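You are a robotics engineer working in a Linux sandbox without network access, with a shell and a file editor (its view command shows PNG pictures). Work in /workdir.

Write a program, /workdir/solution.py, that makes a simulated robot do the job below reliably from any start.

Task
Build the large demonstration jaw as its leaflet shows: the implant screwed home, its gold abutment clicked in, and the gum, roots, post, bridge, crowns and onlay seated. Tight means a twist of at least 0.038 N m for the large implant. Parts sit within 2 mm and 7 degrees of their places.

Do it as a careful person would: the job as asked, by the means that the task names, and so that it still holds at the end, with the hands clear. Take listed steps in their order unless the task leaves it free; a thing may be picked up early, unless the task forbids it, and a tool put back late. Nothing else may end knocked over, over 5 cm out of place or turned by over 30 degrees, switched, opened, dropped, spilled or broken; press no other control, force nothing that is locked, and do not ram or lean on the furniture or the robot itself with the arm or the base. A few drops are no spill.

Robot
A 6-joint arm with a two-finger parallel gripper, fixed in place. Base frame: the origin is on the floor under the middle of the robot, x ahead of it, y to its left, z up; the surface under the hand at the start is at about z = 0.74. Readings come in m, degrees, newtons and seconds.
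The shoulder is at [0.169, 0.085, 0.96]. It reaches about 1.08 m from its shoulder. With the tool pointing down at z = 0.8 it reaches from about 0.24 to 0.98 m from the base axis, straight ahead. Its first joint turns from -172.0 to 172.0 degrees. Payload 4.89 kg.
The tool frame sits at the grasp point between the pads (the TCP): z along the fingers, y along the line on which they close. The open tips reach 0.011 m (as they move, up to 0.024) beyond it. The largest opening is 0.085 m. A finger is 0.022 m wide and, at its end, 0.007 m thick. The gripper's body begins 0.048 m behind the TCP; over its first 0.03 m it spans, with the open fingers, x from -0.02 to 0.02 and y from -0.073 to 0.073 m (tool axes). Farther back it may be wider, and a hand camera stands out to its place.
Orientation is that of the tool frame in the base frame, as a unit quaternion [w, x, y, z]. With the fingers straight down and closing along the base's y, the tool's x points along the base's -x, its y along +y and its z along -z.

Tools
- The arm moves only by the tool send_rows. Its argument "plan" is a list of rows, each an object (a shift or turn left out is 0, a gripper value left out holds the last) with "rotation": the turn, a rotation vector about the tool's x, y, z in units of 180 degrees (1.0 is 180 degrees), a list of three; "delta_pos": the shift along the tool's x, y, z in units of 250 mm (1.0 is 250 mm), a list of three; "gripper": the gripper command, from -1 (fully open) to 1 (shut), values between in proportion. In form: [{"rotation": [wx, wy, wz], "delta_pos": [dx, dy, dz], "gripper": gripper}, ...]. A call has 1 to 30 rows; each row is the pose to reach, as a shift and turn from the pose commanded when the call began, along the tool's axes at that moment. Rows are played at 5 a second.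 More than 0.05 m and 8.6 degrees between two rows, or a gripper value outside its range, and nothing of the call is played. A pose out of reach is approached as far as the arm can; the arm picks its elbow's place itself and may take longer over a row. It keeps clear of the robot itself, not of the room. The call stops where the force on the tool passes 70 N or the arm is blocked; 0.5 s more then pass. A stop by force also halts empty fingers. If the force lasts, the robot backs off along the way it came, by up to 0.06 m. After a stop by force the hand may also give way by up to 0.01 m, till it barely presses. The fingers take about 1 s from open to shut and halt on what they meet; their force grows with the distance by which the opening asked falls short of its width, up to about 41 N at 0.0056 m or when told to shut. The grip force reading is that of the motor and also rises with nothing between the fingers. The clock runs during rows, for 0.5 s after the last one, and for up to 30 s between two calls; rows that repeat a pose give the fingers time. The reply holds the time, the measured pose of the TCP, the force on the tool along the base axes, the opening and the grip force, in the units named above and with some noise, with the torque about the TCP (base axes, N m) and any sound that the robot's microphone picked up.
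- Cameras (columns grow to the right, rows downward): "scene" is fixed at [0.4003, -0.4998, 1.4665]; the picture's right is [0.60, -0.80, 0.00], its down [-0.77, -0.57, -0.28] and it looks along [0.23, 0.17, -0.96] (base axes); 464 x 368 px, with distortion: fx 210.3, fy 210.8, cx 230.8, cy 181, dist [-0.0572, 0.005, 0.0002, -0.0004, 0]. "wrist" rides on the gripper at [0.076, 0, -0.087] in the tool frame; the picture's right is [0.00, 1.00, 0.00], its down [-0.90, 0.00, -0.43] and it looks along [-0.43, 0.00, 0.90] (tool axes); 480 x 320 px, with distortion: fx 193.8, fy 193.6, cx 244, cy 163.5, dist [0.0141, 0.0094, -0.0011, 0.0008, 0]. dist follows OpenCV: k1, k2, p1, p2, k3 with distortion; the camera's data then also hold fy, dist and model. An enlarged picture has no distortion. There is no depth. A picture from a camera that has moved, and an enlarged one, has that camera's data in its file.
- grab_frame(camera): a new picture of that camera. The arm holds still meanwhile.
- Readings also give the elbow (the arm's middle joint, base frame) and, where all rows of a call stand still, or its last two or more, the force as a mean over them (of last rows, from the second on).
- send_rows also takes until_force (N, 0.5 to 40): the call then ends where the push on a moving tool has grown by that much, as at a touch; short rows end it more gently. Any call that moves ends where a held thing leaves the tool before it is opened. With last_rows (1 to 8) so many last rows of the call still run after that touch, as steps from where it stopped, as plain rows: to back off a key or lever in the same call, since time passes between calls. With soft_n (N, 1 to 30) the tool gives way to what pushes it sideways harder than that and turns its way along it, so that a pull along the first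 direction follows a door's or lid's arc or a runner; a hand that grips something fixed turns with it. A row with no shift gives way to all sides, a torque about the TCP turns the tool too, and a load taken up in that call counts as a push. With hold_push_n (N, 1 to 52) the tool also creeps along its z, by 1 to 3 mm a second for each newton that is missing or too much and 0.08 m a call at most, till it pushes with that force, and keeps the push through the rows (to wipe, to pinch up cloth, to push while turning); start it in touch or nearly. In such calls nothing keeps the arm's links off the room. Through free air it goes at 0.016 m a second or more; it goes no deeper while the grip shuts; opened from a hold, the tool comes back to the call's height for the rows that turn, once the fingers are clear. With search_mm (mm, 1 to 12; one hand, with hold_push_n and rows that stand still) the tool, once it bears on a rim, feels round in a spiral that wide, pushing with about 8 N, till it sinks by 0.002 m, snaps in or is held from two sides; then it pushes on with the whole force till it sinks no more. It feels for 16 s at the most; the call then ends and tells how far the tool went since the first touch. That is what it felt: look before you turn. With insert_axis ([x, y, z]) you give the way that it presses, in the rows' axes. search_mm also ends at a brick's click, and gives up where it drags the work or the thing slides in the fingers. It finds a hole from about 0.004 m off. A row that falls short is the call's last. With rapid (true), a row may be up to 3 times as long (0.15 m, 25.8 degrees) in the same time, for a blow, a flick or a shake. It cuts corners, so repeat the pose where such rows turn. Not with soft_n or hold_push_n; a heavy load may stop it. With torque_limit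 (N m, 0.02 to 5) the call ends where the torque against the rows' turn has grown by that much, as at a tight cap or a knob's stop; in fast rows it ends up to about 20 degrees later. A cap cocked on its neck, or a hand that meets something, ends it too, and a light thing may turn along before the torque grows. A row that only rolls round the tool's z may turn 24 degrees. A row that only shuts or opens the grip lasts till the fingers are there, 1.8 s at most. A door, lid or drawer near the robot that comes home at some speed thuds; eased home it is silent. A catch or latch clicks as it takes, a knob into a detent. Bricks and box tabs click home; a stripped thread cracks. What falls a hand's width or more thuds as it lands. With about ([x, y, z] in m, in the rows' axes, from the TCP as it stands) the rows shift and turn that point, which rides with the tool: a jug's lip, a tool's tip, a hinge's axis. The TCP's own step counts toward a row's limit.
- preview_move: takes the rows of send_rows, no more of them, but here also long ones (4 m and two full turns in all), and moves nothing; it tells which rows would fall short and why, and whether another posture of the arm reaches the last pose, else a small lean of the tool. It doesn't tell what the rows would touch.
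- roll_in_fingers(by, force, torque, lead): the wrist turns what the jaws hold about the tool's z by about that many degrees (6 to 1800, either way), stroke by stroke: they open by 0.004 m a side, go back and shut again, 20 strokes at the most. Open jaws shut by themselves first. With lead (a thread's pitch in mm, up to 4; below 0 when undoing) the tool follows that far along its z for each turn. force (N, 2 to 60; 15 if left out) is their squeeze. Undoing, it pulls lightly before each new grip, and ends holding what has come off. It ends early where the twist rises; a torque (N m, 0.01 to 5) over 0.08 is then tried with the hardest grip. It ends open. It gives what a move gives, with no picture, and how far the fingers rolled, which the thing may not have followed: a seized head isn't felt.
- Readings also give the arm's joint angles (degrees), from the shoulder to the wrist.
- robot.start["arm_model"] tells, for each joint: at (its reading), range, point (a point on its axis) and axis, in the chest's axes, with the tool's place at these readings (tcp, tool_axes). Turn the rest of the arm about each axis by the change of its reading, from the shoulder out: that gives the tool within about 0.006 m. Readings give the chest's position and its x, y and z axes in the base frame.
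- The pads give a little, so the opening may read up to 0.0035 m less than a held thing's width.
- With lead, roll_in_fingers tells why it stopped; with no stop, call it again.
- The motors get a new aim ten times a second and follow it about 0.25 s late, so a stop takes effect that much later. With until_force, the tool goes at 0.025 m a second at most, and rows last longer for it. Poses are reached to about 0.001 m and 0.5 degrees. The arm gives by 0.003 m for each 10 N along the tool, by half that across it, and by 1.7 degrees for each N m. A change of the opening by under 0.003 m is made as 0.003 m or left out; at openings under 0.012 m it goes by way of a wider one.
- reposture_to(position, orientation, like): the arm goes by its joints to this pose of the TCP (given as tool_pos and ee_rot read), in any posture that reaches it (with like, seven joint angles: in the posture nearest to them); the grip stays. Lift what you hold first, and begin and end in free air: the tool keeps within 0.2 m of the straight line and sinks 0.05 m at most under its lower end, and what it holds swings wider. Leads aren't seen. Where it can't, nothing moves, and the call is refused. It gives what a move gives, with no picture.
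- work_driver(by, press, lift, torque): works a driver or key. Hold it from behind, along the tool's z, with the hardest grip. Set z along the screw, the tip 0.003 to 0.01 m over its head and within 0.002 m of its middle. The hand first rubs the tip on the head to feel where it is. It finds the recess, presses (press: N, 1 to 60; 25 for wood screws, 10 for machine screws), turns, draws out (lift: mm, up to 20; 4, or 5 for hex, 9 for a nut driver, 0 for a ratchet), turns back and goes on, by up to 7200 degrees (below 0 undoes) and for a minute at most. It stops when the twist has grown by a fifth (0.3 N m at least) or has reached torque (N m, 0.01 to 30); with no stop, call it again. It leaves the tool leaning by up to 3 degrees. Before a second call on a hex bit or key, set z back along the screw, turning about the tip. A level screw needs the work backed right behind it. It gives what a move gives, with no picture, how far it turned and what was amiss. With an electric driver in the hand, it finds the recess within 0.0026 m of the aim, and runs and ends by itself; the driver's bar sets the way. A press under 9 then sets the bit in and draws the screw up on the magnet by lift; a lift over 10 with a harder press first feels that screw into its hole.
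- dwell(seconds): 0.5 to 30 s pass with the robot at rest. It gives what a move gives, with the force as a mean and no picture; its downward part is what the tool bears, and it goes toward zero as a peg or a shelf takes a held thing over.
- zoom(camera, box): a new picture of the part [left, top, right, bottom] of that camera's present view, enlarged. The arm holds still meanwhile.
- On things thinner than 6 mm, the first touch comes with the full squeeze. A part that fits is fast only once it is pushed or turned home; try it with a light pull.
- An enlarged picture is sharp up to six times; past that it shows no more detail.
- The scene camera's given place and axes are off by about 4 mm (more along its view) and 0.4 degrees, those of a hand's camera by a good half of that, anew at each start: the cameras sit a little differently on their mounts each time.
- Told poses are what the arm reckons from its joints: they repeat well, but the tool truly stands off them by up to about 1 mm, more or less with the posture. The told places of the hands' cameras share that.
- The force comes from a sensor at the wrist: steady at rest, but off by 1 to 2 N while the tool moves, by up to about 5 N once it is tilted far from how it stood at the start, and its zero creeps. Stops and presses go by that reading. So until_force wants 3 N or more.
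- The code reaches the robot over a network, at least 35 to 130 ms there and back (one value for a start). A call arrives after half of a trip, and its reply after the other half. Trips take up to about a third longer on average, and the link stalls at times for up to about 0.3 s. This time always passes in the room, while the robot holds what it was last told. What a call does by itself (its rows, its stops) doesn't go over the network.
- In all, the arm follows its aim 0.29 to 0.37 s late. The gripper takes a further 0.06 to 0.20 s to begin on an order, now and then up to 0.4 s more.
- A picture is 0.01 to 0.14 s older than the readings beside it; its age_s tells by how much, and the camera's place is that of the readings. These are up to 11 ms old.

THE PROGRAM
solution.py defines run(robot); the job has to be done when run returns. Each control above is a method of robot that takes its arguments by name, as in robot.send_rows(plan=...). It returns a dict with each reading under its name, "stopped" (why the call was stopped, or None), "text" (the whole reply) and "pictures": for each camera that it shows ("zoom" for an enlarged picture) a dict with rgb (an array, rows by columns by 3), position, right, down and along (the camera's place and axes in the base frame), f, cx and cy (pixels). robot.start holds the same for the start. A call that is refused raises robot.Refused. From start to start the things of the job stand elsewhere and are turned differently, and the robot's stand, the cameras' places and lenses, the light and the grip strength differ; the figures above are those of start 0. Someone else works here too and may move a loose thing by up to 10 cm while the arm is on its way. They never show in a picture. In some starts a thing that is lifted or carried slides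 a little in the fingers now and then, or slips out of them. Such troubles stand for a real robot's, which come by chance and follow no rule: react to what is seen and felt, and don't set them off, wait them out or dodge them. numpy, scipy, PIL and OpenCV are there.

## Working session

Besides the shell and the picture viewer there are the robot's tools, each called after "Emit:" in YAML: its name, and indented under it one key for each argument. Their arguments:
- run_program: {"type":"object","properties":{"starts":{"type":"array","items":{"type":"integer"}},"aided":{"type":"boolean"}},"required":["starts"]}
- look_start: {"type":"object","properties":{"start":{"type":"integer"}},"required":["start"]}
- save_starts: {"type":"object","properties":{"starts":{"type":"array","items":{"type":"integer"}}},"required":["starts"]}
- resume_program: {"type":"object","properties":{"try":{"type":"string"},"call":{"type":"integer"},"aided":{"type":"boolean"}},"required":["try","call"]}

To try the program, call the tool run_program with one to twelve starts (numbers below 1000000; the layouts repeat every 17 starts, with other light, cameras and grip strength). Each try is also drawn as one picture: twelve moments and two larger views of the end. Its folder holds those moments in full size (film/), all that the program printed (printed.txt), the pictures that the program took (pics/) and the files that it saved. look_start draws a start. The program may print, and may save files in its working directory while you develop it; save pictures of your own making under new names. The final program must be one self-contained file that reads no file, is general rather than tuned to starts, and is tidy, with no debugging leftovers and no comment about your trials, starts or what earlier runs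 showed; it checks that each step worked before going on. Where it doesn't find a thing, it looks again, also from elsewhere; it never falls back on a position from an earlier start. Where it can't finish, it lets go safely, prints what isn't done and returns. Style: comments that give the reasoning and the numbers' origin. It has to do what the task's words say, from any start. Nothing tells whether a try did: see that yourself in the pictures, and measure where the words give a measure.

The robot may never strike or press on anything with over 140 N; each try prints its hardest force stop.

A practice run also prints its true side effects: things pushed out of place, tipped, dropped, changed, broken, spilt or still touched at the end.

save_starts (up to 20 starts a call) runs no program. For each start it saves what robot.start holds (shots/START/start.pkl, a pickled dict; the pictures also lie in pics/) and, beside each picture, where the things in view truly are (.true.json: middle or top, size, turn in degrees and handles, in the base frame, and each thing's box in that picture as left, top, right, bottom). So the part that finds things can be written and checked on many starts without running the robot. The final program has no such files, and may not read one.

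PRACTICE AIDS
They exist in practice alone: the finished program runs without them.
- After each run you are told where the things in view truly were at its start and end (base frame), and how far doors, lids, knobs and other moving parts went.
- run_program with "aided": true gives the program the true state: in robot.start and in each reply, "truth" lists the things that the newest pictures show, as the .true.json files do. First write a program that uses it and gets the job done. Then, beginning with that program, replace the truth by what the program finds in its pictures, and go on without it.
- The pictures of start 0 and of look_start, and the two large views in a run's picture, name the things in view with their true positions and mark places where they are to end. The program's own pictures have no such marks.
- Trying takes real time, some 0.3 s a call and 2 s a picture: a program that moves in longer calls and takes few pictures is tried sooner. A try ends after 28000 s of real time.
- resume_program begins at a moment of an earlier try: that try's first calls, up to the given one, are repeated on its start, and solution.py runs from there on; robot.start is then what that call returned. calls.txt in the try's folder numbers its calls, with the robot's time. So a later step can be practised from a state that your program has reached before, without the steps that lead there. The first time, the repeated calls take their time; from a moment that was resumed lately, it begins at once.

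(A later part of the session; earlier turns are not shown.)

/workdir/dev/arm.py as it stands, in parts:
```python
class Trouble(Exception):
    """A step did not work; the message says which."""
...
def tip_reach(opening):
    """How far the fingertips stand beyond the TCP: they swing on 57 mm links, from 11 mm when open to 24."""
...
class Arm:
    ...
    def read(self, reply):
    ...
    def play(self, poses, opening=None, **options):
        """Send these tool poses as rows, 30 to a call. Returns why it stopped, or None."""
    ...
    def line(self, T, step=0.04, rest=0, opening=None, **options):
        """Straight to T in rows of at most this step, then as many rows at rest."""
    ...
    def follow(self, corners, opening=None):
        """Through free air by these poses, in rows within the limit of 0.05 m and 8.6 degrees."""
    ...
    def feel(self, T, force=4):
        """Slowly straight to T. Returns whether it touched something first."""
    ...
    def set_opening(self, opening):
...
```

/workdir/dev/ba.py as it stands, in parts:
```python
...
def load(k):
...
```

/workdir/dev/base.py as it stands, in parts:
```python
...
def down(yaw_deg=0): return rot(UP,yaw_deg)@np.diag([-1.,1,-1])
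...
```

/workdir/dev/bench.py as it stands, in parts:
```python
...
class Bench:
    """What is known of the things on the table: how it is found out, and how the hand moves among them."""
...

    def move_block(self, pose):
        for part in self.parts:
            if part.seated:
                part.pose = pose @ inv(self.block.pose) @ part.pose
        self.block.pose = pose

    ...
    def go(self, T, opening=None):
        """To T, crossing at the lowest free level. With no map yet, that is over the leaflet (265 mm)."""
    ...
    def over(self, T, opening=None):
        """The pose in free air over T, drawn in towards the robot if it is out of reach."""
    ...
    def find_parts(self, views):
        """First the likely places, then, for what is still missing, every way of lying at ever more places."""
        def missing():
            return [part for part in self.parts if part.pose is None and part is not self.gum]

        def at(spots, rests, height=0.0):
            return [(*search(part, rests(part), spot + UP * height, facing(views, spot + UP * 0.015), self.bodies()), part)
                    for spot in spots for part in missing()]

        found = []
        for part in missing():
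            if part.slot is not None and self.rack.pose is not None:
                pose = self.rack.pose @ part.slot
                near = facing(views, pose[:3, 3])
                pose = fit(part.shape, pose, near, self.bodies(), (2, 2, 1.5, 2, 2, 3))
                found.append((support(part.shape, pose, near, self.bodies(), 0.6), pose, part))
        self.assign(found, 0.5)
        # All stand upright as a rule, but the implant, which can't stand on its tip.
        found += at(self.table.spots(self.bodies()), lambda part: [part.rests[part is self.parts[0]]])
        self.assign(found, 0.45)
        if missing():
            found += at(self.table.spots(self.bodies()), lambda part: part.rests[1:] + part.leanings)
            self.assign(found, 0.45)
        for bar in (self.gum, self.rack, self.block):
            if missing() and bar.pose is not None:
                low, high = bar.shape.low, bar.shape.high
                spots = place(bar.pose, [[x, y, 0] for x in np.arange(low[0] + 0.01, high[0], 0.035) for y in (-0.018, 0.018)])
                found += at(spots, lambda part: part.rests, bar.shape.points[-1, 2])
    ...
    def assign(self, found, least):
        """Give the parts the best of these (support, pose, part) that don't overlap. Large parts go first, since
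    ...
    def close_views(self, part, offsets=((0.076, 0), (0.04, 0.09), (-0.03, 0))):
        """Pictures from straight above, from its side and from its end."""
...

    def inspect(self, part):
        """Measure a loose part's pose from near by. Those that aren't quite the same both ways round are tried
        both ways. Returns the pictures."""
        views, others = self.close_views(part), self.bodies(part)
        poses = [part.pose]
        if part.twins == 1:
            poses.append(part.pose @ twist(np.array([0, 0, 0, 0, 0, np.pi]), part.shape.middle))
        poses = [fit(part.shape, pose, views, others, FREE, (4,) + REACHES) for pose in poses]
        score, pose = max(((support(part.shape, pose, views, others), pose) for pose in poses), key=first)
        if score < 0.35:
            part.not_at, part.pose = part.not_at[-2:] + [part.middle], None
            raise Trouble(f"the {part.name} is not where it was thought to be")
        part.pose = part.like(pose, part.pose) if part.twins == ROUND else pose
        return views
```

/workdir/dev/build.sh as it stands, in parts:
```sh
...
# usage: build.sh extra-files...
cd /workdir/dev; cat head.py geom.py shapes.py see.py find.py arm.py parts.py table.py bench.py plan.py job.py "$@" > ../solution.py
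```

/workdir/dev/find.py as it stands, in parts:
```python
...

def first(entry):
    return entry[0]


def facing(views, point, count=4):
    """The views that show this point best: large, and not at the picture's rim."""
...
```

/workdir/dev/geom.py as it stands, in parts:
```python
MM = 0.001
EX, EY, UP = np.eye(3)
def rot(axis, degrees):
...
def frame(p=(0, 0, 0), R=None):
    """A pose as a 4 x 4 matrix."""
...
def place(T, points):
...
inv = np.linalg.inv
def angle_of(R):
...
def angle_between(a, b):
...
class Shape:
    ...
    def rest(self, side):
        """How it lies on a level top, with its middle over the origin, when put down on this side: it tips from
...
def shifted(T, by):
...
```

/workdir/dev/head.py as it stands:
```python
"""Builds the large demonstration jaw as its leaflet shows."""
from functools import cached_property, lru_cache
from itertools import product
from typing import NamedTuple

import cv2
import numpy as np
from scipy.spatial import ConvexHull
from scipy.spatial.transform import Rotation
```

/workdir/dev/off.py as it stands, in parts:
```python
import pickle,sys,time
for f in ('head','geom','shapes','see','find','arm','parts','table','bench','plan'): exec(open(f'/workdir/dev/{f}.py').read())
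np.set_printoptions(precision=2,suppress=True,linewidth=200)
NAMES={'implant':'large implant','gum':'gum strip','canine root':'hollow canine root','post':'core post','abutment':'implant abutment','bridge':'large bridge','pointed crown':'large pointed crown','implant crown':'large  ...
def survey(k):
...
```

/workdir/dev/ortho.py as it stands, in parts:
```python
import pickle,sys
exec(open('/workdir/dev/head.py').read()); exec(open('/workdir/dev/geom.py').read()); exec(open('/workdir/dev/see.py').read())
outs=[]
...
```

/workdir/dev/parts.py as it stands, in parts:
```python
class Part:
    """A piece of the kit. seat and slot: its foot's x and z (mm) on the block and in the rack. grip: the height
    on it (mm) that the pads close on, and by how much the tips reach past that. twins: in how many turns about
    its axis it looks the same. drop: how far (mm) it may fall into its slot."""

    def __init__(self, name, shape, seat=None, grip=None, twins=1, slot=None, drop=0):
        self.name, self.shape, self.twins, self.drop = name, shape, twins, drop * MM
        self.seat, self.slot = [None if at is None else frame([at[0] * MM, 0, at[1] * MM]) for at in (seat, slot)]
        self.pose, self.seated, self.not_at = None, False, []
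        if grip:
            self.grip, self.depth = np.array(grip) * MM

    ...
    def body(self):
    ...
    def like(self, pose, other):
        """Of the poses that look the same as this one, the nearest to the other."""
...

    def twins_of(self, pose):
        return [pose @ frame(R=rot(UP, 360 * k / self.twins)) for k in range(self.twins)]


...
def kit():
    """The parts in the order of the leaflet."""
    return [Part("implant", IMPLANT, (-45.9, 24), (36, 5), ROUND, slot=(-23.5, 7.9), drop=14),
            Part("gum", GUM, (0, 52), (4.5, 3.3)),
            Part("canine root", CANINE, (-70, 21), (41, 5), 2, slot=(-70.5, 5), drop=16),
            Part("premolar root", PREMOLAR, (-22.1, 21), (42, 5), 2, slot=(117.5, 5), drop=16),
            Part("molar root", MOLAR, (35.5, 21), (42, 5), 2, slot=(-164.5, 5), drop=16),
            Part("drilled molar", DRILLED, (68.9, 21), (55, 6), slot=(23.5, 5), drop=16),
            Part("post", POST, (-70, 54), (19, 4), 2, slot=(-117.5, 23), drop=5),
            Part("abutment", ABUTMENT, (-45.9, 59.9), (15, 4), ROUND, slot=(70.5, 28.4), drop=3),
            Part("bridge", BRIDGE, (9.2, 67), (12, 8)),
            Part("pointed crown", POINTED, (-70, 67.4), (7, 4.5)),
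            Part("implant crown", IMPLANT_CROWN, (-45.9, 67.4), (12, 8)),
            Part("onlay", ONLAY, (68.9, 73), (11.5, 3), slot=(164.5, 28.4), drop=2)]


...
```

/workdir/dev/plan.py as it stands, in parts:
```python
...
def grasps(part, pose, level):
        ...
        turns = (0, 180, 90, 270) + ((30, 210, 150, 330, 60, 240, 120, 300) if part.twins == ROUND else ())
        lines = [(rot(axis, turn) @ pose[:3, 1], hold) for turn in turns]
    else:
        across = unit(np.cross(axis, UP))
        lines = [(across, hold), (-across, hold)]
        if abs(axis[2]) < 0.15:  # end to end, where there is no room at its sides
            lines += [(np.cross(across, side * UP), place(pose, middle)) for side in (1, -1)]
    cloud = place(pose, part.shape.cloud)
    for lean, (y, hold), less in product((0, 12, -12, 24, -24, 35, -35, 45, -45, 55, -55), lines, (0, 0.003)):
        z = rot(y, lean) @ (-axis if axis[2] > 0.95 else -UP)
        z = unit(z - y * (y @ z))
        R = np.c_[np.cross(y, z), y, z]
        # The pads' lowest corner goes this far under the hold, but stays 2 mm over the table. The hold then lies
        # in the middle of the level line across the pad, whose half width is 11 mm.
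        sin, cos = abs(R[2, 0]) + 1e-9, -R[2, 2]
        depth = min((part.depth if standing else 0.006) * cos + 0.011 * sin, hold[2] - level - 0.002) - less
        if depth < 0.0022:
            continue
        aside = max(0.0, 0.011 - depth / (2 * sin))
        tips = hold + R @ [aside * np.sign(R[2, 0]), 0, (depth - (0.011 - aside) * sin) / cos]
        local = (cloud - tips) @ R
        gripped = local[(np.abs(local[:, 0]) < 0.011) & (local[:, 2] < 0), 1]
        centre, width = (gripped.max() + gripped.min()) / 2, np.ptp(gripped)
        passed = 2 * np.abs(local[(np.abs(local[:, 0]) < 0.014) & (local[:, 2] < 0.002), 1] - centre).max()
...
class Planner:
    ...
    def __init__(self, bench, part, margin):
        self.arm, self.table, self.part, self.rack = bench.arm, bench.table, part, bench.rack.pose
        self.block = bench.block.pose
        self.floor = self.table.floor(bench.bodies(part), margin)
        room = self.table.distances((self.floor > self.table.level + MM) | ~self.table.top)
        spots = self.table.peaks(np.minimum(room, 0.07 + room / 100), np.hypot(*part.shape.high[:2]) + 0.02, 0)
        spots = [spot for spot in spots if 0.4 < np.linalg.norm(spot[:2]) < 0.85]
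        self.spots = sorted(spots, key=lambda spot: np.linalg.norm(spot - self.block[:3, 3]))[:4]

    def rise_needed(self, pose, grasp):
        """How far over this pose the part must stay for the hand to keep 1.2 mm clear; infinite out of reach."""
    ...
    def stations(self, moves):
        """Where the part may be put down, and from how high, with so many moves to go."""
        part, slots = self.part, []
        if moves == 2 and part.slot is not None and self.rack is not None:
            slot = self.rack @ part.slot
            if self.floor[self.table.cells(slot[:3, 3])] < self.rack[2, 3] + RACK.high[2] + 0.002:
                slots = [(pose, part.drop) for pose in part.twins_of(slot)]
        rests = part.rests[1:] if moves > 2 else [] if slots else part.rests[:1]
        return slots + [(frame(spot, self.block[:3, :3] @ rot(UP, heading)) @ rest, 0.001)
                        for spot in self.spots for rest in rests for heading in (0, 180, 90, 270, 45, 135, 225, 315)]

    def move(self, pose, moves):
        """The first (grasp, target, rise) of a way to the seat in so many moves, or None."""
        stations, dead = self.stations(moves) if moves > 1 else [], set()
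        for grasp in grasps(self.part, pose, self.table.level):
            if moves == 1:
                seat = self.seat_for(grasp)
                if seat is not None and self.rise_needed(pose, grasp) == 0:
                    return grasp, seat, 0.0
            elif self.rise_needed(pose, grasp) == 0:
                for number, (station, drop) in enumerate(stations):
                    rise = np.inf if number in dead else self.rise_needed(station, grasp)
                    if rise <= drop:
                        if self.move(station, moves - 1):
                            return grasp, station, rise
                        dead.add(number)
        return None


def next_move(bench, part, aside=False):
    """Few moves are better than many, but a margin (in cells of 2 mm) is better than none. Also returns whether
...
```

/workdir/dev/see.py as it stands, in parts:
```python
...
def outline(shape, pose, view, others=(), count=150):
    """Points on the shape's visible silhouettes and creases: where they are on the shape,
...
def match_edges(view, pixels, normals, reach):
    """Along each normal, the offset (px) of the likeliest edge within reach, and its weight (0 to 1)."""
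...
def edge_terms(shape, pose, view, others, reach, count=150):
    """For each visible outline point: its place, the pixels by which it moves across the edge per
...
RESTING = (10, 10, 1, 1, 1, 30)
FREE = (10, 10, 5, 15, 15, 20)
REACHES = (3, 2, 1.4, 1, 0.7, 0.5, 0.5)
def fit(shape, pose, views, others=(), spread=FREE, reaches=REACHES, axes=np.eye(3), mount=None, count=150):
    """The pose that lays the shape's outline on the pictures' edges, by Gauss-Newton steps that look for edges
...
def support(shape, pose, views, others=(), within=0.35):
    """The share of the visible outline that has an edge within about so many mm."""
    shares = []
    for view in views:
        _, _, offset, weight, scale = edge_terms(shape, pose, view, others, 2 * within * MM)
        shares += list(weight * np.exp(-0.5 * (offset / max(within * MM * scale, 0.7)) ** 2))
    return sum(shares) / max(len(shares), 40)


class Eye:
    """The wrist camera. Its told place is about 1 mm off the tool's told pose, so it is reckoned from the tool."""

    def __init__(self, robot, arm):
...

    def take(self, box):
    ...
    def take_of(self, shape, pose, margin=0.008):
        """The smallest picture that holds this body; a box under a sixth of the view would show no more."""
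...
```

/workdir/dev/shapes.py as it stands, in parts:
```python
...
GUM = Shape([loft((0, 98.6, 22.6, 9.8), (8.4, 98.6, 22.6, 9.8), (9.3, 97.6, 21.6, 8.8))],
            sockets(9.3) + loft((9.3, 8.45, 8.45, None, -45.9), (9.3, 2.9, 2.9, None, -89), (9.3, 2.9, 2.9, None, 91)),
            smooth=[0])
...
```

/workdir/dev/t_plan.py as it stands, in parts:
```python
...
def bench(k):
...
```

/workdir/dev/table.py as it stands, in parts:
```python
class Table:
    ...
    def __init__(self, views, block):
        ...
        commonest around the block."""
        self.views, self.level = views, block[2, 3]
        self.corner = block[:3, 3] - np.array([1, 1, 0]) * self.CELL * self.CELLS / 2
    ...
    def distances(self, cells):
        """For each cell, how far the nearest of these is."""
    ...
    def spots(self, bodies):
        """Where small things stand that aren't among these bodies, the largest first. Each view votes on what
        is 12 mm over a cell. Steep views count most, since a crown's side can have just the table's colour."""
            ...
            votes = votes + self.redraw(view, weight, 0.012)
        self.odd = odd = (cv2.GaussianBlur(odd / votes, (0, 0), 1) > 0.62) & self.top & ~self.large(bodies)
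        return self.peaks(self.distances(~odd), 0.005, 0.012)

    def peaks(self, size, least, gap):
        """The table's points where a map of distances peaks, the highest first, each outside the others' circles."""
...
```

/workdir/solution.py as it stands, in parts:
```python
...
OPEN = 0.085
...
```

View /workdir/start0/pics/000_scene.png

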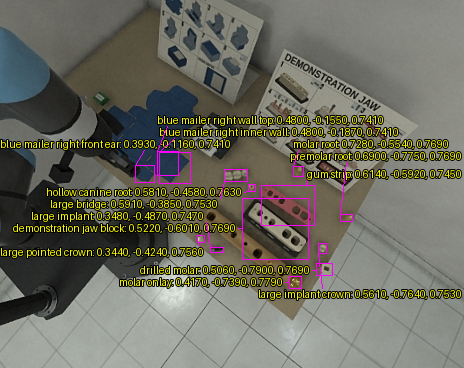

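```bash
cd /workdir; cat dev/e1.py; ls runs; grep -h -i -E "twist|roll|snap|torque|moment" runs/01[4-9]*/printed.txt | cut -c1-420 | head -40; python3 -c "
import pickle; L=pickle.load(open('data/survey17.pkl','rb')); print([ (k,v) for k,v in L['truth'].items() if 'implant' in k or 'block' in k])"
```

```text
def run(robot):
    s=resume(robot,1,'018_start1'); a=s.arm
    p=s.held=s.P['implant crown']; target=s.block.pose@p.seat
    s.grip=inv(min((s.G(p,az)[0] for az in (0,180)),key=lambda G:angle_of(inv(target@G)@a.pose))); s.inhand()
    print(*s.rel(p,a.pose@s.grip),'tool',*s.rel(p,a.pose))
    for k in range(12):
        a.line(shifted(a.aim,-UP*.002),rest=1); r=a.read(robot.dwell(seconds=1))
        print(*s.rel(p,a.pose@s.grip),s.block.pose[:3,:3].T@a.force,s.block.pose[:3,:3].T@r['moment'])
        if k in (3,6,9): s.inhand()
        if a.force[2]>12: break
    s.inhand()
002_start1
003_start0
004_start0
005_start0
006_start0
007_start1
008_start13
008_start14
008_start5
009_start13
010_start13
011_start0
011_start1
011_start2
011_start3
011_start4
011_start5
011_start6
011_start7
011_start8
012_start0
012_start10
012_start11
012_start12
012_start13
012_start14
012_start15
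012_start16
012_start2
012_start6
012_start8
012_start9
013_start1
014_start1
015_start1
016_start1
017_start1
018_start1
019_start1
020_start17
020_start18
020_start19
020_start20
020_start21
020_start22
020_start23
020_start24
020_start25
start keys ['stopped', 'text', 'time_s', 'tool_pos', 'ee_rot', 'ft_force', 'moment', 'grip_width', 'finger_force', 'joint angles', 'elbow', 'chest position', 'chest axes', '4.49 times; it has an f, cx and cy of its own', 'truth', 'pictures', 'arm_model']
0 ['time_s: 128.1', 'tool_pos: [0.6182, -0.3294, 0.8228]', 'ee_rot: [-0.004, 0.68, 0.733, -0.002]', 'ft_force: [0.1, 0.5, -0.1]', 'mean force: [0.29, 0.49, -0.25]', 'moment: [-0.08, 0.01, 0.0]', 'grip_width: 0.0228', 'finger_force: 0.1', 'fingers rolled: 720.0', 'strokes: 6'] None ['stopped', 'text', 'time_s', 'tool_pos', 'ee_rot', 'ft_force', 'mean force', 'moment', 'grip_width', 'finger_force', 'joint angles', 'elb
1 ['time_s: 165.2', 'tool_pos: [0.618, -0.3295, 0.8215]', 'ee_rot: [-0.003, 0.24, 0.971, -0.003]', 'ft_force: [0.4, -0.3, 0.0]', 'mean force: [0.32, -0.02, -0.11]', 'moment: [0.03, 0.05, 0.0]', 'grip_width: 0.0228', 'finger_force: 0.0', 'fingers rolled: 343.0', 'strokes: 5', 'stopped: the twist at the wrist rose to the torque asked for'] the twist at the wrist rose to the torque asked for ['stopped', 'text', 'time_s'
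start keys ['stopped', 'text', 'time_s', 'tool_pos', 'ee_rot', 'ft_force', 'moment', 'grip_width', 'finger_force', 'joint angles', 'elbow', 'chest position', 'chest axes', '4.44 times; it has an f, cx and cy of its own', 'truth', 'pictures', 'arm_model']
0.06 yaw -169.0 [0.764, 0.807] tool 134.82 block -85.0 [-0.05, 0.12, 0.01] ['fingers rolled: 1.0', 'stopped: the twist at the wrist rose to the torque asked for']
0.08 yaw -171.0 [0.764, 0.807] tool 124.82 block -85.0 [-0.01, 0.02, 0.0] ['fingers rolled: 1.0', 'stopped: the twist at the wrist rose to the torque asked for']
0.12 yaw -169.0 [0.764, 0.807] tool 114.59 block -85.0 [0.03, 0.04, 0.02] ['fingers rolled: 6.0', 'stopped: the twist at the wrist rose to the torque asked for']
0.2 yaw -174.0 [0.764, 0.807] tool 24.82 block -85.0 [-0.05, -0.04, 0.0] ['fingers rolled: 90.0']
0.3 yaw -174.0 [0.764, 0.807] tool -5.04 block -85.0 [-0.02, -0.01, 0.0] ['fingers rolled: 90.0']
moment: [-0.02, -0.01, 0.0]
fingers rolled: 90.0
start keys ['stopped', 'text', 'time_s', 'tool_pos', 'ee_rot', 'ft_force', 'moment', 'grip_width', 'finger_force', 'joint angles', 'elbow', 'chest position', 'chest axes', '4.44 times; it has an f, cx and cy of its own', 'truth', 'pictures', 'arm_model']
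stopped in row 12: the torque grew by the amount asked; the commanded pose is now the measured one
limit yaw -173.0 tool 135.84 Mz 0.002 sd 0.005 ['stopped in row 12: the torque grew by the amount asked; the commanded pose is now the measured one']
start keys ['stopped', 'text', 'time_s', 'tool_pos', 'ee_rot', 'ft_force', 'moment', 'grip_width', 'finger_force', 'joint angles', 'elbow', 'chest position', 'chest axes', '4.44 times; it has an f, cx and cy of its own', 'truth', 'pictures', 'arm_model']
start keys ['stopped', 'text', 'time_s', 'tool_pos', 'ee_rot', 'ft_force', 'moment', 'grip_width', 'finger_force', 'joint angles', 'elbow', 'chest position', 'chest axes', '5.24 times; it has an f, cx and cy of its own', 'truth', 'pictures', 'arm_model']
  push 16 True [-46.21  -0.37  58.94] [ 0.33 -0.02  0.09] [-0.9  0.8 -0.3] ['heard: snap']
start keys ['stopped', 'text', 'time_s', 'tool_pos', 'ee_rot', 'ft_force', 'moment', 'grip_width', 'finger_force', 'joint angles', 'elbow', "joints allow a turn about the tool's z of", 'chest position', 'chest axes', 'truth', 'pictures', 'arm_model']
[('demonstration jaw block', {'name': 'demonstration jaw block', 'centre': [0.522, -0.601, 0.769], 'size': [0.224, 0.08, 0.059], 'yaw': -91.0, 'tilt': 0, 'foot_top_z': [0.74, 0.799]}), ('large implant crown', {'name': 'large implant crown', 'centre': [0.561, -0.764, 0.753], 'size': [0.022, 0.027, 0.026], 'yaw': 100.0, 'tilt': 0, 'foot_top_z': [0.74, 0.766]}), ('large implant', {'name': 'large implant', 'centre': [0.348, -0.487, 0.747], 'size': [0.015, 0.015, 0.043], 'yaw': -14.0, 'tilt': 84, 'foot_top_z': [0.737, 0.757]}), ('implant abutment', {'name': 'implant abutment', 'centre': [0.418, -0.645, 0.779], 'size': [0.015, 0.015, 0.022], 'yaw': -91.0, 'tilt': 0, 'foot_top_z': [0.768, 0.79]})]
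```

```bash
cd /workdir; cut -c1-260 runs/016_start1/printed.txt | tail -n +2 | head -40; grep -B3 -A6 "push 16" runs/018_start1/printed.txt | cut -c1-200; grep -n roll runs/014_start1/calls.txt | cut -c1-200; grep -n -B2 -A8 "torque_limit" runs/016_start1/calls.txt | cut -c1-220 | head -30
```

```text
open yaw -163.0 tool 152.23 Mz 0.006 sd 0.005 ['4.44 times; it has an f, cx and cy of its own']
grip yaw -163.0 tool 152.23 Mz -0.009 sd 0.021 []
0 yaw -164.0 tool 150.45 Mz -0.002 sd 0.026 []
1 yaw -165.0 tool 148.53 Mz -0.009 sd 0.003 []
2 yaw -167.0 tool 146.28 Mz -0.002 sd 0.004 []
3 yaw -169.0 tool 144.36 Mz -0.007 sd 0.005 []
4 yaw -171.0 tool 142.3 Mz -0.009 sd 0.006 []
5 yaw -172.0 tool 140.27 Mz -0.004 sd 0.005 []
6 yaw -174.0 tool 138.31 Mz 0.018 sd 0.006 []
7 yaw -174.0 tool 136.31 Mz 0.042 sd 0.015 []
open yaw -174.0 tool 136.31 Mz -0.001 sd 0.003 []
grip yaw -174.0 tool 136.42 Mz 0.009 sd 0.020 []
0 yaw -171.0 tool 139.14 Mz 0.024 sd 0.013 []
-1 yaw -169.0 tool 142.08 Mz 0.012 sd 0.005 []
-2 yaw -166.0 tool 145.3 Mz -0.012 sd 0.010 []
stopped in row 12: the torque grew by the amount asked; the commanded pose is now the measured one
limit yaw -173.0 tool 135.84 Mz 0.002 sd 0.005 ['stopped in row 12: the torque grew by the amount asked; the commanded pose is now the measured one']
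open yaw -173.0 tool 135.84 Mz -0.001 sd 0.004 []
   []
  push 8 True [-46.37  -0.72  63.95] [-0.39  0.25  0.09] [ 0.6  0.1 -0.5] []
  push 12 True [-46.17   0.03  60.24] [ 0.17 -0.01  0.09] [-0.6  0.2  1.4] []
  push 16 True [-46.21  -0.37  58.94] [ 0.33 -0.02  0.09] [-0.9  0.8 -0.3] ['heard: snap']
[-0.9  1.1 -1.2]
      settle [ 1.23 -0.4  -0.29]
  in hand: change [ 0.22 -0.07 -0.5 ] [-0.   -0.41  0.  ] support 0.92 opening 10.4
      settle [ 1.   -0.4  -0.37]
      settle [ 1.03 -0.57 -0.01]
abutment seen [-46.17   0.48  59.92] [-0.16 -0.11  0.05] support 0.83
50:50 128.1 s roll_in_fingers
52:52 165.2 s roll_in_fingers
```

```bash
cd /workdir/dev; python3 - <<'EOF'
import re
def sub(f,a,b):
    s=open(f).read(); assert s.count(a)==1,(f,a,s.count(a)); open(f,'w').write(s.replace(a,b))
sub('table.py','self.odd = odd =','odd =')
# see.py: refit
sub('see.py','''class Eye:''','''def refit(shape, pose, views, others, spreads, **options):
    """The best (support, pose) of fits with ever wider spreads. A wider one counts only if it is clearly better."""
    poses = [fit(shape, pose, views, others, spread, **options) for spread in spreads]
    return max(((support(shape, T, views, others) - 0.05 * k, T) for k, T in enumerate(poses)), key=first)


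def first(entry):
    return entry[0]


class Eye:''')
sub('find.py','''def first(entry):
    return entry[0]


''','')
# parts
sub('parts.py','(11.5, 3), slot','(12, 2.8), slot')
sub('parts.py','''self.pose, self.seated, self.not_at = None, False, []''','''self.pose, self.not_at = None, []
        self.seated, self.fast = False, not catch''')
sub('parts.py','''slot=None, drop=0):
        self.name, self.shape, self.twins, self.drop = name, shape, twins, drop * MM''','''slot=None, drop=0, catch=0):
        self.name, self.shape, self.twins, self.drop, self.catch = name, shape, twins, drop * MM, catch * MM''')
sub('parts.py','''drop: how far (mm) it may fall into its slot."""''','''drop: how far (mm) it may fall into its slot. catch: how far (mm) over its seat
    it comes to bear on a thread or a snap."""''')
sub('parts.py','slot=(-23.5, 7.9), drop=14)','slot=(-23.5, 7.9), drop=14, catch=5.6)')
sub('parts.py','slot=(70.5, 28.4), drop=3)','slot=(70.5, 28.4), drop=3, catch=5.5)')
sub('parts.py','''    def twins_of(self, pose):
        return [pose @ frame(R=rot(UP, 360 * k / self.twins)) for k in range(self.twins)]''','''    def twins_of(self, pose, least=1):
        count = max(self.twins, least)
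        return [pose @ frame(R=rot(UP, 360 * k / count)) for k in range(count)]

    def off(self, pose):
        """How far the part is from this pose: the shift of its middle along the pose's axes, and the angle."""
        step = inv(pose) @ self.like(self.pose, pose)
        return place(step, self.shape.middle) - self.shape.middle, angle_of(step)

    def near(self, pose):
        """Whether it stands in or on this seat or slot, though perhaps not home or the wrong way round."""
        shift = self.off(pose)[0]
        return np.hypot(*shift[:2]) < 0.004 and shift[2] < 0.01 and self.pose[2, 2] > 0.98''')
# planner
sub('plan.py','''(y, hold), less in product((0, 12, -12, 24, -24, 35, -35, 45, -45, 55, -55), lines, (0, 0.003)):
''','''(y, hold), higher in product((0, 12, -12, 24, -24, 35, -35, 45, -45, 55, -55), lines, (0, 0.0015, 0.003)):
        if higher and hold[2] - level < 0.02:
            continue
        hold = hold + UP * higher  # out of the way of the rack's or the gum's top
''')
sub('plan.py','hold[2] - level - 0.002) - less','hold[2] - level - 0.002)')
sub('plan.py','np.hypot(*part.shape.high[:2]) + 0.02, 0)','max(part.shape.radius + 0.02, 0.045), 0)')
sub('plan.py','np.minimum(room, 0.07 + room / 100)','np.minimum(room, max(0.07, part.shape.radius + 0.025) + room / 100)')
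sub('plan.py','part.twins_of(slot)]','part.twins_of(slot, 2)]')
sub('plan.py','''                if seat is not None and self.rise_needed(pose, grasp) == 0:''','''                if seat is not None and (pose is self.part.pose and self.part.near(seat) or self.rise_needed(pose, grasp) == 0):''')
# bench
s=open('bench.py').read()
s=s.replace('''    def move_block(self, pose):''','''    def screens(self, but=None):
        """What may hide things from the camera. The loose gum is low and full of holes, so it doesn't count."""
        bodies = [body for body in self.bodies(but) if self.gum.seated or body[0] is not GUM]
        return bodies + [(part.shape, self.arm.pose @ self.grip) for part in [self.held] if part not in (None, but)]

    def seat_of(self, part):
        return self.block.pose @ part.seat

    def move_block(self, pose):''')
s=s.replace('''facing(views, spot + UP * 0.015), self.bodies()), part)''','''facing(views, spot + UP * 0.015), self.screens()), part)''')
a=s.index('        found = []\n'); b=s.index('        # All stand upright as a rule')
s=s[:a]+'''        homes = [(part, self.rack.pose @ part.slot) for part in missing()
                 if part.slot is not None and self.rack.pose is not None]
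        homes += [(part, shifted(self.seat_of(part), UP * rise)) for part in missing() if part.brought
                  for rise in {0, part.catch}]
        found = []
        for part, pose in homes:
            near = facing(views, pose[:3, 3])
            pose = fit(part.shape, pose, near, self.screens(), (2, 2, 1.5, 2, 2, 3))
            found.append((support(part.shape, pose, near, self.screens(), 0.6), pose, part))
        self.assign(found, 0.4)
'''+s[b:]
s=s.replace('self.assign(found, 0.45)','self.assign(found, 0.38)')
a=s.index('    def inspect(self, part):')
s=s[:a]+'''    def inspect(self, part):
        """Measure a part's pose from near by. Those that aren't quite the same both ways round are tried both ways."""
        views, others = self.close_views(part), self.screens(part)
        poses = [part.pose]
        if part.twins == 1:
            poses.append(part.pose @ twist(np.array([0, 0, 0, 0, 0, np.pi]), part.shape.middle))
        score, pose = max((refit(part.shape, pose, views, others, (RESTING, FREE), reaches=(4,) + REACHES)
                           for pose in poses), key=first)
        if score < 0.35:
            part.not_at, part.pose = part.not_at[-2:] + [part.middle], None
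            raise Trouble(f"the {part.name} is not where it was thought to be")
        part.pose = part.like(pose, part.pose)

    def glance(self, part):
        """A last look from where the hand is: whether the part is still there, and just where as seen from here."""
        views, others = [self.eye.take_of(*part.body)], self.screens(part)
        if len(outline(*part.body, views[0], others)[0]) < 40:
            return
        score, pose = refit(*part.body, views, others, [(1, 1, 0.01, 0.01, 0.01, 2)])
        if score < 0.25:
            raise Trouble(f"the {part.name} has moved")
        if part is self.block:
            self.move_block(pose)
        part.pose = pose
'''
open('bench.py','w').write(s)
sub('parts.py','self.seated, self.fast = False, not catch','self.brought, self.fast, self.seated = False, not catch, False')
EOF
cat > job.py <<'EOF'


class Builder(Bench):
    """Takes the parts to their seats, one after the other."""

    def __init__(self, robot):
        super().__init__(robot)
        self.implant, self.abutment = self.parts[0], self.parts[7]

    def build(self):
        # Those of the last four that were set before a neighbour are looked at once more.
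        for part in self.parts + self.parts[-4:-1]:
            self.install(part)

    def install(self, part):
        """Look at the part and move it, until it is seen to sit in its place."""
        part.seated, stale = False, False
        for _ in range(14):
            try:
                if stale or part.pose is None:
                    self.survey()
                    stale = False
                if part.pose is None:
                    part.not_at = []
                    raise Trouble("it was not found")
                self.inspect(part)
                shift, angle = part.off(self.seat_of(part))
                if part.fast and np.linalg.norm(shift) < 0.0018 and angle < 6:
                    part.seated = True
                    return
                self.advance(part)
            except (Trouble, self.robot.Refused) as trouble:
                print(f"{part.name}: {trouble}")
                self.let_go()
                stale = True
        raise Trouble(f"the {part.name} could not be seated")

    def advance(self, part):
        """One move towards the seat: of the part itself, or of a loose one that is in its way."""
        cloud = place(part.pose, part.shape.cloud)[::5]
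        gaps = [(cKDTree(place(other.pose, other.shape.cloud)[:, :2]).query(cloud[:, :2])[0].min(), other)
                for other in self.parts if other.pose is not None and not other.seated and other not in (part, self.gum)
                and not other.brought]
        gap, neighbour = min(gaps, key=first, default=(1, None))
        move = None if part is self.gum and gap < 0.003 else next_move(self, part)
        if move is None and gap < 0.06:
            part = neighbour
            self.inspect(part)
            move = next_move(self, part, aside=True)
        if move is None:
            raise Trouble(f"there is no way to take hold of the {part.name}")
        grasp, target, rise, final = move
        self.take_hold(part, grasp)
        if final:
            self.seat(part, target)
        else:
            self.lift()
            self.put(target, rise)

    # The hand's steps

    def descend(self, T):
        """Feel the way down to T, the last 60 mm straight down. Returns whether something was met first."""
        above = shifted(T, UP * np.clip(self.arm.aim[2, 3] - T[2, 3], 0, 0.06))
        return self.arm.feel(above) or self.arm.feel(T)

    def take_hold(self, part, grasp):
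        self.go(self.over(part.pose @ grasp.tool, grasp.opening), grasp.opening)
        self.glance(part)
        T = part.pose @ grasp.tool
        if self.descend(T):
            raise Trouble(f"the fingers met something beside the {part.name}")
        self.arm.set_opening(0)
        # The pads give by up to 3.5 mm.
        if not -0.0045 < self.arm.opening - grasp.width < 0.0015:
            self.arm.set_opening(grasp.opening)
            raise Trouble(f"the fingers did not close on the {part.name}")
        # The pads centre it between them; along them it stays where it was.
        self.held, self.grip = part, shifted(inv(grasp.tool), (inv(self.arm.pose) @ T)[:3, 3] * [1, 0, 1])

    def lift(self):
        """Straight up out of a hole, and on into free air."""
        free = self.over(self.arm.aim)
        stuck = self.arm.feel(shifted(self.arm.aim, UP * min(free[2, 3] - self.arm.aim[2, 3], 0.06)), 5)
        self.check_hold()
        if stuck:
            self.release()
            raise Trouble("it is stuck")
        self.arm.follow([free])

    def check_hold(self):
        """Every part is over 10 mm wide."""
        if self.arm.opening < 0.006:
            self.held.pose = self.held = None
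            raise Trouble("it slipped out of the fingers")

    def measure_grip(self):
        """How the part sits in the fingers. It may have slid along the pads, or turned about the line between them."""
        self.check_hold()
        view = self.eye.take_of(self.held.shape, self.arm.pose @ self.grip)
        pose = self.arm.pose @ self.grip
        _, found = refit(self.held.shape, pose, [view], (), [(0.7, 0.3, 0.4, 0.5, 2, 0.7), (3, 0.3, 4, 0.5, 12, 0.7)],
                         axes=self.arm.pose[:3, :3])
        self.grip = inv(self.arm.pose) @ self.held.like(found, pose)

    def bring(self, target, bar):
        """Carry the part over its target, and measure it and the block or rack afresh. Returns the target as it
        then is. The gum would hide the block, so the look is from 70 mm beside it."""
        if bar is not None:
            aside = target[:3, 1] * (0.07 if self.held is self.gum else 0)
            self.go(self.over(shifted(target, aside) @ inv(self.grip)))
            on_bar = inv(bar.pose) @ target
            self.glance(bar)
            target = bar.pose @ on_bar
        self.go(self.over(target @ inv(self.grip)))
        self.measure_grip()
        return target

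    def height_over(self, target):
        return (self.arm.pose @ self.grip - target)[2, 3]

    def lower(self, target, short, slack=0.0015):
        """Lower the part until it bears, or to so far short of the target. If it lands on a rim, the tool feels
        round for the hole. Returns whether it got there."""
        self.descend(shifted(target, UP * (short or -0.002)) @ inv(self.grip))
        self.check_hold()
        if self.height_over(target) > short + slack:
            self.arm.play([self.arm.aim] * 10, hold_push_n=10, search_mm=5, insert_axis=list(-self.arm.aim[2, :3]))
            self.check_hold()
        return self.height_over(target) <= short + slack

    def release(self):
        part, self.held = self.held, None
        part.pose = self.arm.pose @ self.grip
        self.arm.set_opening(min(self.arm.opening + 0.01, OPEN))
        self.rise()

    def put(self, target, rise=0.0):
        """Stand the part in the rack or on the table."""
        part = self.held
        target = self.bring(target, self.rack if self.in_rack(part, target) else None)
        if not self.lower(target, rise, 0.003):
            raise Trouble(f"the {part.name} could not be put down")
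        self.release()
        part.pose = target

    def in_rack(self, part, pose):
        if part.slot is None or self.rack.pose is None:
            return False
        return np.linalg.norm((self.rack.pose @ part.slot - pose)[:3, 3]) < 0.008

    def seat(self, part, target):
        if not (part.catch and part.near(target)):
            self.lift()
            for _ in range(3):
                target = self.bring(target, self.block)
                part.brought = True
                # A root is let go a little early: the fingertips stay 1.5 mm over the gum.
                tips = place(target @ inv(self.grip), UP * tip_reach(self.arm.opening))[2]
                short = max(0, self.gum.pose[2, 3] + GUM.high[2] + 0.0015 - tips) if self.gum.seated else 0
                if self.lower(target, short, 0.0015 + part.catch):
                    break
                self.lift()
            else:
                raise Trouble("it did not go in")
        if part is self.implant:
            self.screw()
        if part is self.abutment:
            self.click(target)
        part.fast = True
        self.release()
        part.pose = target

    def screw(self):
        """The thread has three turns of 2 mm. Rolling ends a few degrees short of the stop, so the hand then turns
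        on in small steps, until the twist read at rest is well over the 0.038 N m that are asked for."""
        for _ in range(6):
            reply = self.arm.read(self.robot.roll_in_fingers(by=720, lead=2, torque=0.06))
            self.arm.aim = self.arm.pose
            if reply["stopped"]:
                self.arm.follow([self.arm.aim @ frame(R=rot(UP, min(0, 100 - self.arm.angles[5])))])
                self.arm.set_opening(0)
                zero = self.twist()
                for _ in range(12):
                    self.arm.play([self.arm.aim @ frame(R=rot(UP, 2.5))] * 2)
                    if self.twist() - zero > 0.06:
                        return
        self.release()
        raise Trouble("it did not become tight")

    def twist(self):
        """The moment against a clockwise turn, read once the wrist has come to rest."""
        return np.mean([self.robot.dwell(seconds=seconds)["moment"][2] for seconds in (3, 1)])

    def click(self, target):
        """Push ever harder until the snap is heard. The arm gives by 0.3 mm a newton, so it aims that much deeper."""
        for force in (12, 20, 28, 36, 40):
            self.arm.feel(shifted(target, -UP * (0.003 + force * 0.0003)) @ inv(self.grip), force)
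            if "heard" in self.arm.reply["text"]:
                return
        self.arm.play([self.arm.aim] * 15, hold_push_n=50, search_mm=3)
        heard = "heard" in self.arm.reply["text"]
        self.arm.line(self.arm.aim, rest=1)
        if not heard:
            raise Trouble("it did not click in")

    def let_go(self):
        """Leave the hand empty and in free air. What it holds goes back where it came from."""
        part = self.held
        try:
            if part is not None:
                self.check_hold()
                self.lift()
                self.put(part.pose, part.drop if self.in_rack(part, part.pose) else 0)
        except (Trouble, self.robot.Refused):
            if self.held is not None:
                self.release()
        if self.table is not None:
            self.rise()


def run(robot):
    builder = Builder(robot)
    try:
        builder.build()
    except (Trouble, robot.Refused) as trouble:
        print(f"Stopped: {trouble}. Not done:", ", ".join(part.name for part in builder.parts if not part.seated))
    else:
        print("The jaw is built.")
    builder.let_go()
EOF
sed -i 's/from scipy.spatial import ConvexHull/from scipy.spatial import ConvexHull, cKDTree/' head.py
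sed -i "s/'bench','plan')/'bench','plan','job')/" off.py
cd ..; export OMP_NUM_THREADS=1 OPENBLAS_NUM_THREADS=1; (python3 dev/t_plan.py 17 18 19 20 > /tmp/a.txt 2>&1 & python3 dev/t_plan.py 21 22 23 24 25 > /tmp/b.txt 2>&1; wait); grep -v cal /tmp/a.txt /tmp/b.txt -h | cut -c1-200
```

```text
start 17 29s []
    implant  [lean 0>0 w15 o28 r0 [-197.  -14.    5.]] [lean 35>50 w15 o28 r8 [ -47. -104.    8.]] [lean 0>0 w15 o28 r0 seat] 0.5s
    premolar root  [lean 35>35 w17 o30 r0 [  94. -102.    5.]] [lean 0>0 w22 o35 r0 seat] 0.4s
    molar root  [lean 12>12 w24 o31 r0 [-188. -106.    5.]] [lean 0>0 w26 o39 r0 seat] 0.2s
start 18 25s []
    implant  [lean 35>50 w15 o28 r8 [  19. -104.    8.]] [lean 0>0 w15 o28 r0 seat] 0.1s
start 19 35s ['implant off 210']
    implant  NOPLAN 0.2s
    molar root  [lean 12>12 w25 o38 r0 [-190. -102.    5.]] [lean 0>0 w26 o39 r0 seat] 0.4s
    drilled molar  [lean 12>12 w33 o46 r0 [ -2. -90.   5.]] [lean 0>0 w33 o46 r0 seat] 0.3s
    pointed crown  [lean 0>0 w22 o35 r0 [147.  69.   0.]] [lean 0>0 w25 o38 r0 seat] 0.1s
    implant crown  [lean 24>24 w22 o35 r0 [139.  85.   0.]] [lean 0>0 w27 o40 r0 seat] 0.1s
start 20 28s []
    implant  [lean 35>50 w15 o28 r8 [ -15. -119.    8.]] [lean 0>0 w15 o28 r0 seat] 0.1s
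    implant crown  [lean 0>0 w22 o35 r0 [-16. 131.   0.]] [lean 0>0 w27 o40 r0 seat] 0.1s
start 21 27s []
    implant  [lean 0>0 w15 o28 r0 [-242.   16.    5.]] [lean 35>50 w15 o28 r8 [   7. -127.    8.]] [lean 0>0 w15 o28 r0 seat] 0.6s
    pointed crown  [lean 0>0 w22 o35 r0 [-21.  88.   0.]] [lean 0>0 w25 o38 r0 seat] 0.1s
start 22 29s []
    implant  [lean 0>0 w15 o28 r0 [153. -15.   5.]] [lean 35>50 w15 o28 r8 [   2. -119.    8.]] [lean 0>0 w15 o28 r0 seat] 0.5s
start 23 25s []
    implant  [lean 0>1 w15 o28 r0 [-197.   19.    5.]] [lean 35>50 w15 o28 r8 [ -21. -122.    8.]] [lean 0>0 w15 o28 r0 seat] 0.5s
    pointed crown  [lean 12>12 w22 o35 r0 [-50.  94.   0.]] [lean 0>0 w25 o38 r0 seat] 0.1s
    implant crown  [lean 12>12 w22 o35 r0 [-196.   59.    0.]] [lean 0>0 w27 o40 r0 seat] 0.2s
start 24 26s []
    implant  [lean 35>50 w15 o28 r8 [ 14. -91.   8.]] [lean 0>0 w15 o28 r0 seat] 0.2s
    pointed crown  [lean 12>12 w25 o38 r0 [-35.  96.   0.]] [lean 0>0 w25 o38 r0 seat] 0.1s
start 25 28s []
    implant  [lean 0>1 w44 o57 r0 [-290.  -13.    5.]] [lean 35>50 w15 o28 r8 [ -56. -120.    8.]] [lean 0>0 w15 o28 r0 seat] 0.8s
    implant crown  [lean 24>24 w27 o40 r0 [-163.  -38.   -0.]] [lean 0>0 w27 o40 r0 seat] 0.2s
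```

```bash
cd /workdir; export OMP_NUM_THREADS=1 OPENBLAS_NUM_THREADS=1; sed -i 's/self.assign(found, 0.38)/self.assign(found, 0.45)/' dev/bench.py; cat > /tmp/t.py <<'EOF'
exec(open('/workdir/dev/t_plan.py').read().split("if __name__")[0])
old=Bench.assign
def assign(s,found,least):
    old(s,found,least); s.found=found
Bench.assign=assign
for k in map(int,sys.argv[1:]):
    b,T=bench(k)
    for sc,pose,p in sorted(b.found,key=first,reverse=True):
        if p.name=='implant' and sc>.25: print('%.2f'%sc,place(inv(b.block.pose),place(pose,p.shape.middle))*1000,pose[2,2])
    print(place(inv(b.block.pose),T['large implant']['centre'])*1000,T['large implant'])
    m=next_move(b,b.parts[0]); print(m and (angle_between((b.parts[0].pose@m[0].tool)[:3,2],-UP),m[1],m[2]))
EOF
python3 /tmp/t.py 19 & python3 /tmp/t.py 15 > /tmp/b.txt; wait; cat /tmp/b.txt
```

```text
  cal [ 0.67 -0.42] [ 1.96 -1.82  2.84] 0.24 ['0.65', '0.72', '0.71', '0.79', '0.76', '0.69', '0.78']
start 19 38s []
0.45 [ 19.63 128.38  13.6 ] 0.4652728448073774
0.43 [  -6.03 -112.3    13.39] 0.4791284253234503
0.42 [ 57.16 -78.59   6.82] 0.07367754606786245
0.37 [-536.13  280.63   10.86] -0.16123893599007344
0.37 [ 66.37 -34.77  11.02] -0.16259948898281482
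0.37 [-846.32  -43.32    7.01] 0.07623292817424034
0.36 [-568.39  279.95   10.83] -0.16251110914341874
0.36 [-570.66  283.08    7.05] 0.08236724987194391
0.35 [ 18.7  126.23   7.43] 0.07977669632668606
0.35 [-839.34  -42.58    6.61] 0.08083485367133919
0.34 [-553.5   283.69    6.97] 0.08117995027195125
0.33 [-447.16  285.03   10.89] -0.1645997527743102
0.30 [-430.44   88.84   13.62] 0.4775105692904309
0.30 [-444.    285.63    6.5 ] 0.07939374799791139
0.28 [-781.86 -112.65    6.82] 0.0820889924540712
0.27 [ 33.81 209.87  13.32] 0.48070064358396203
0.27 [-424.39   80.47    6.39] 0.08181247353496823
0.27 [-316.1   -64.55    7.64] 0.08269742665479098
0.27 [-281.08  -73.25    7.6 ] 0.08425308579913683
0.26 [-441.14  222.9     6.78] 0.08166975257088131
0.26 [-47.61 -92.23  30.34] 0.9998321230110967
0.25 [-826.9  -126.87   10.65] -0.16513827833615063
0.25 [-279.97  -73.3     7.34] 0.08263007193744053
[ 17.44 127.71  12.5 ] {'name': 'large implant', 'centre': [0.438, 0.746, 0.753], 'size': [0.015, 0.015, 0.043], 'yaw': 152.0, 'tilt': 63, 'foot_top_z': [0.734, 0.771]}
(np.float64(12.000000000000002), array([[ 0.97,  0.26, -0.  ,  0.23],
       [-0.26,  0.97,  0.  ,  0.65],
       [ 0.  , -0.  ,  1.  ,  0.75],
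       [ 0.  ,  0.  ,  0.  ,  1.  ]]), np.float64(0.005193159249788269))
start 15 17s []
0.61 [ 59.04 150.44  12.6 ] 0.46665739650164884
0.36 [ 45.32 138.37   7.03] 0.08150025964771375
0.30 [ 125.84 -187.32    6.87] 0.06887285549806987
0.27 [-239.55 -127.22    6.53] 0.08085120123295492
0.26 [ -10.35 -109.75   30.76] 0.9995330551745768
0.26 [ 224.93 -114.55    7.08] 0.07844425111944582
[ 57.53 155.59  12.5 ] {'name': 'large implant', 'centre': [0.731, -0.575, 0.753], 'size': [0.015, 0.015, 0.043], 'yaw': -7.0, 'tilt': 64, 'foot_top_z': [0.736, 0.769]}
(np.float64(11.999999999999998), array([[ 0.5 ,  0.87,  0.  ,  0.47],
       [-0.87,  0.5 ,  0.  , -0.5 ],
       [ 0.  , -0.  ,  1.  ,  0.75],
       [ 0.  ,  0.  ,  0.  ,  1.  ]]), np.float64(0.005189369842836154))
```

```bash
cd /workdir; export OMP_NUM_THREADS=1 OPENBLAS_NUM_THREADS=1; python3 - <<'EOF'
def sub(f,a,b):
    s=open(f).read(); assert s.count(a)==1,(f,a,s.count(a)); open(f,'w').write(s.replace(a,b))
sub('dev/see.py','''    """The share of the visible outline that has an edge within about so many mm."""
    shares = []
    for view in views:
        _, _, offset, weight, scale = edge_terms(shape, pose, view, others, 2 * within * MM)
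        shares += list(weight * np.exp(-0.5 * (offset / max(within * MM * scale, 0.7)) ** 2))
    return sum(shares) / max(len(shares), 40)
''','''    """The share of the visible outline that has an edge within about so many mm. It is taken lengthwise and
    crosswise, so that a pair of parallel edges doesn't pass for a long part."""
    found, whole = np.zeros(2), np.zeros(2)
    for view in views:
        _, pixels, normals = outline(shape, pose, view, others)
        if len(pixels):
            tolerance = max(within * MM * view.f / np.linalg.norm(place(pose, shape.middle) - view.eye), 0.7)
            offset, weight = match_edges(view, pixels, normals, 2 * tolerance)
            ways = (normals @ np.linalg.eigh(normals.T @ normals)[1]) ** 2
            found, whole = found + weight * np.exp(-0.5 * (offset / tolerance) ** 2) @ ways, whole + ways.sum(0)
    return np.sqrt(np.prod(found / np.maximum(whole, 10)))
''')
sub('dev/table.py','''        return self.peaks(self.distances(~odd), 0.005, 0.012)''','''        spots = self.peaks(self.distances(~odd), 0.005, 0.012)
        return sorted(spots, key=lambda spot: np.linalg.norm(spot - self.middle))[:20]''')
sub('dev/table.py','''are among these bodies''','''are among these bodies''') if 0 else 0
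sub('dev/table.py','the largest first. Each view','the nearest to the block first. Each view')
sub('dev/table.py','self.views, self.level = views, block[2, 3]','self.views, self.middle, self.level = views, block[:3, 3], block[2, 3]')
EOF
cat > /tmp/t.py <<'EOF'
exec(open('/workdir/dev/t_plan.py').read().split("if __name__")[0])
old=Bench.assign
def assign(s,found,least):
    old(s,found,least); s.found=found
Bench.assign=assign
for k in map(int,sys.argv[1:]):
    b,T=bench(k); out=''
    for p in b.parts:
        t=T.get(NAMES.get(p.name,p.name))
        if not t or p is b.gum: continue
        d=[(sc,np.linalg.norm((place(pose,p.shape.middle)-t['centre'])[:2])) for sc,pose,q in b.found if q is p]
        out+=' %s %.0f/%.0f'%(p.name[:4]+p.name[-1],100*max([s for s,e in d if e<.006],default=0),100*max([s for s,e in d if e>.015],default=0))
    print(out)
EOF
python3 /tmp/t.py 17 18 19 20 15 > /tmp/a.txt & python3 /tmp/t.py 21 22 23 24 25 11 12 > /tmp/b.txt; wait; cat /tmp/a.txt /tmp/b.txt | grep -v cal
```

```text
start 17 29s []
 implt 55/24 canit 73/44 premt 63/34 molat 60/31 drilr 71/32 postt 82/0 abutt 49/0 bride 72/23 poinn 76/47 impln 85/65 onlay 65/0
start 18 25s []
 implt 54/27 canit 77/44 premt 65/31 molat 66/33 drilr 69/39 postt 78/0 abutt 56/0 bride 79/25 poinn 77/48 impln 84/74 onlay 75/0
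start 19 48s []
 implt 45/35 canit 75/48 premt 61/35 molat 59/39 drilr 70/29 postt 78/0 abutt 44/0 bride 79/32 poinn 86/50 impln 81/83 onlay 68/0
start 20 31s []
start 21 27s []
 implt 47/35 canit 83/40 premt 60/39 molat 64/37 drilr 68/35 postt 89/0 abutt 48/0 bride 78/34 poinn 77/56 impln 79/70 onlay 70/0
start 22 29s []
 implt 55/30 canit 76/43 premt 64/39 molat 61/35 drilr 73/33 postt 87/0 abutt 53/0 bride 80/28 poinn 81/52 impln 83/73 onlay 65/0
start 23 93s []Traceback (most recent call last):
  File "/tmp/t.py", line 11, in <module>
    d=[(sc,np.linalg.norm((place(pose,p.shape.middle)-t['centre'])[:2])) for sc,pose,q in b.found if q is p]
                           ~~~~~^^^^^^^^^^^^^^^^^^^^^
  File "<string>", line 21, in place
TypeError: 'NoneType' object is not subscriptable
Traceback (most recent call last):
  File "/tmp/t.py", line 11, in <module>
    d=[(sc,np.linalg.norm((place(pose,p.shape.middle)-t['centre'])[:2])) for sc,pose,q in b.found if q is p]
                           ~~~~~^^^^^^^^^^^^^^^^^^^^^
  File "<string>", line 21, in place
TypeError: 'NoneType' object is not subscriptable
```

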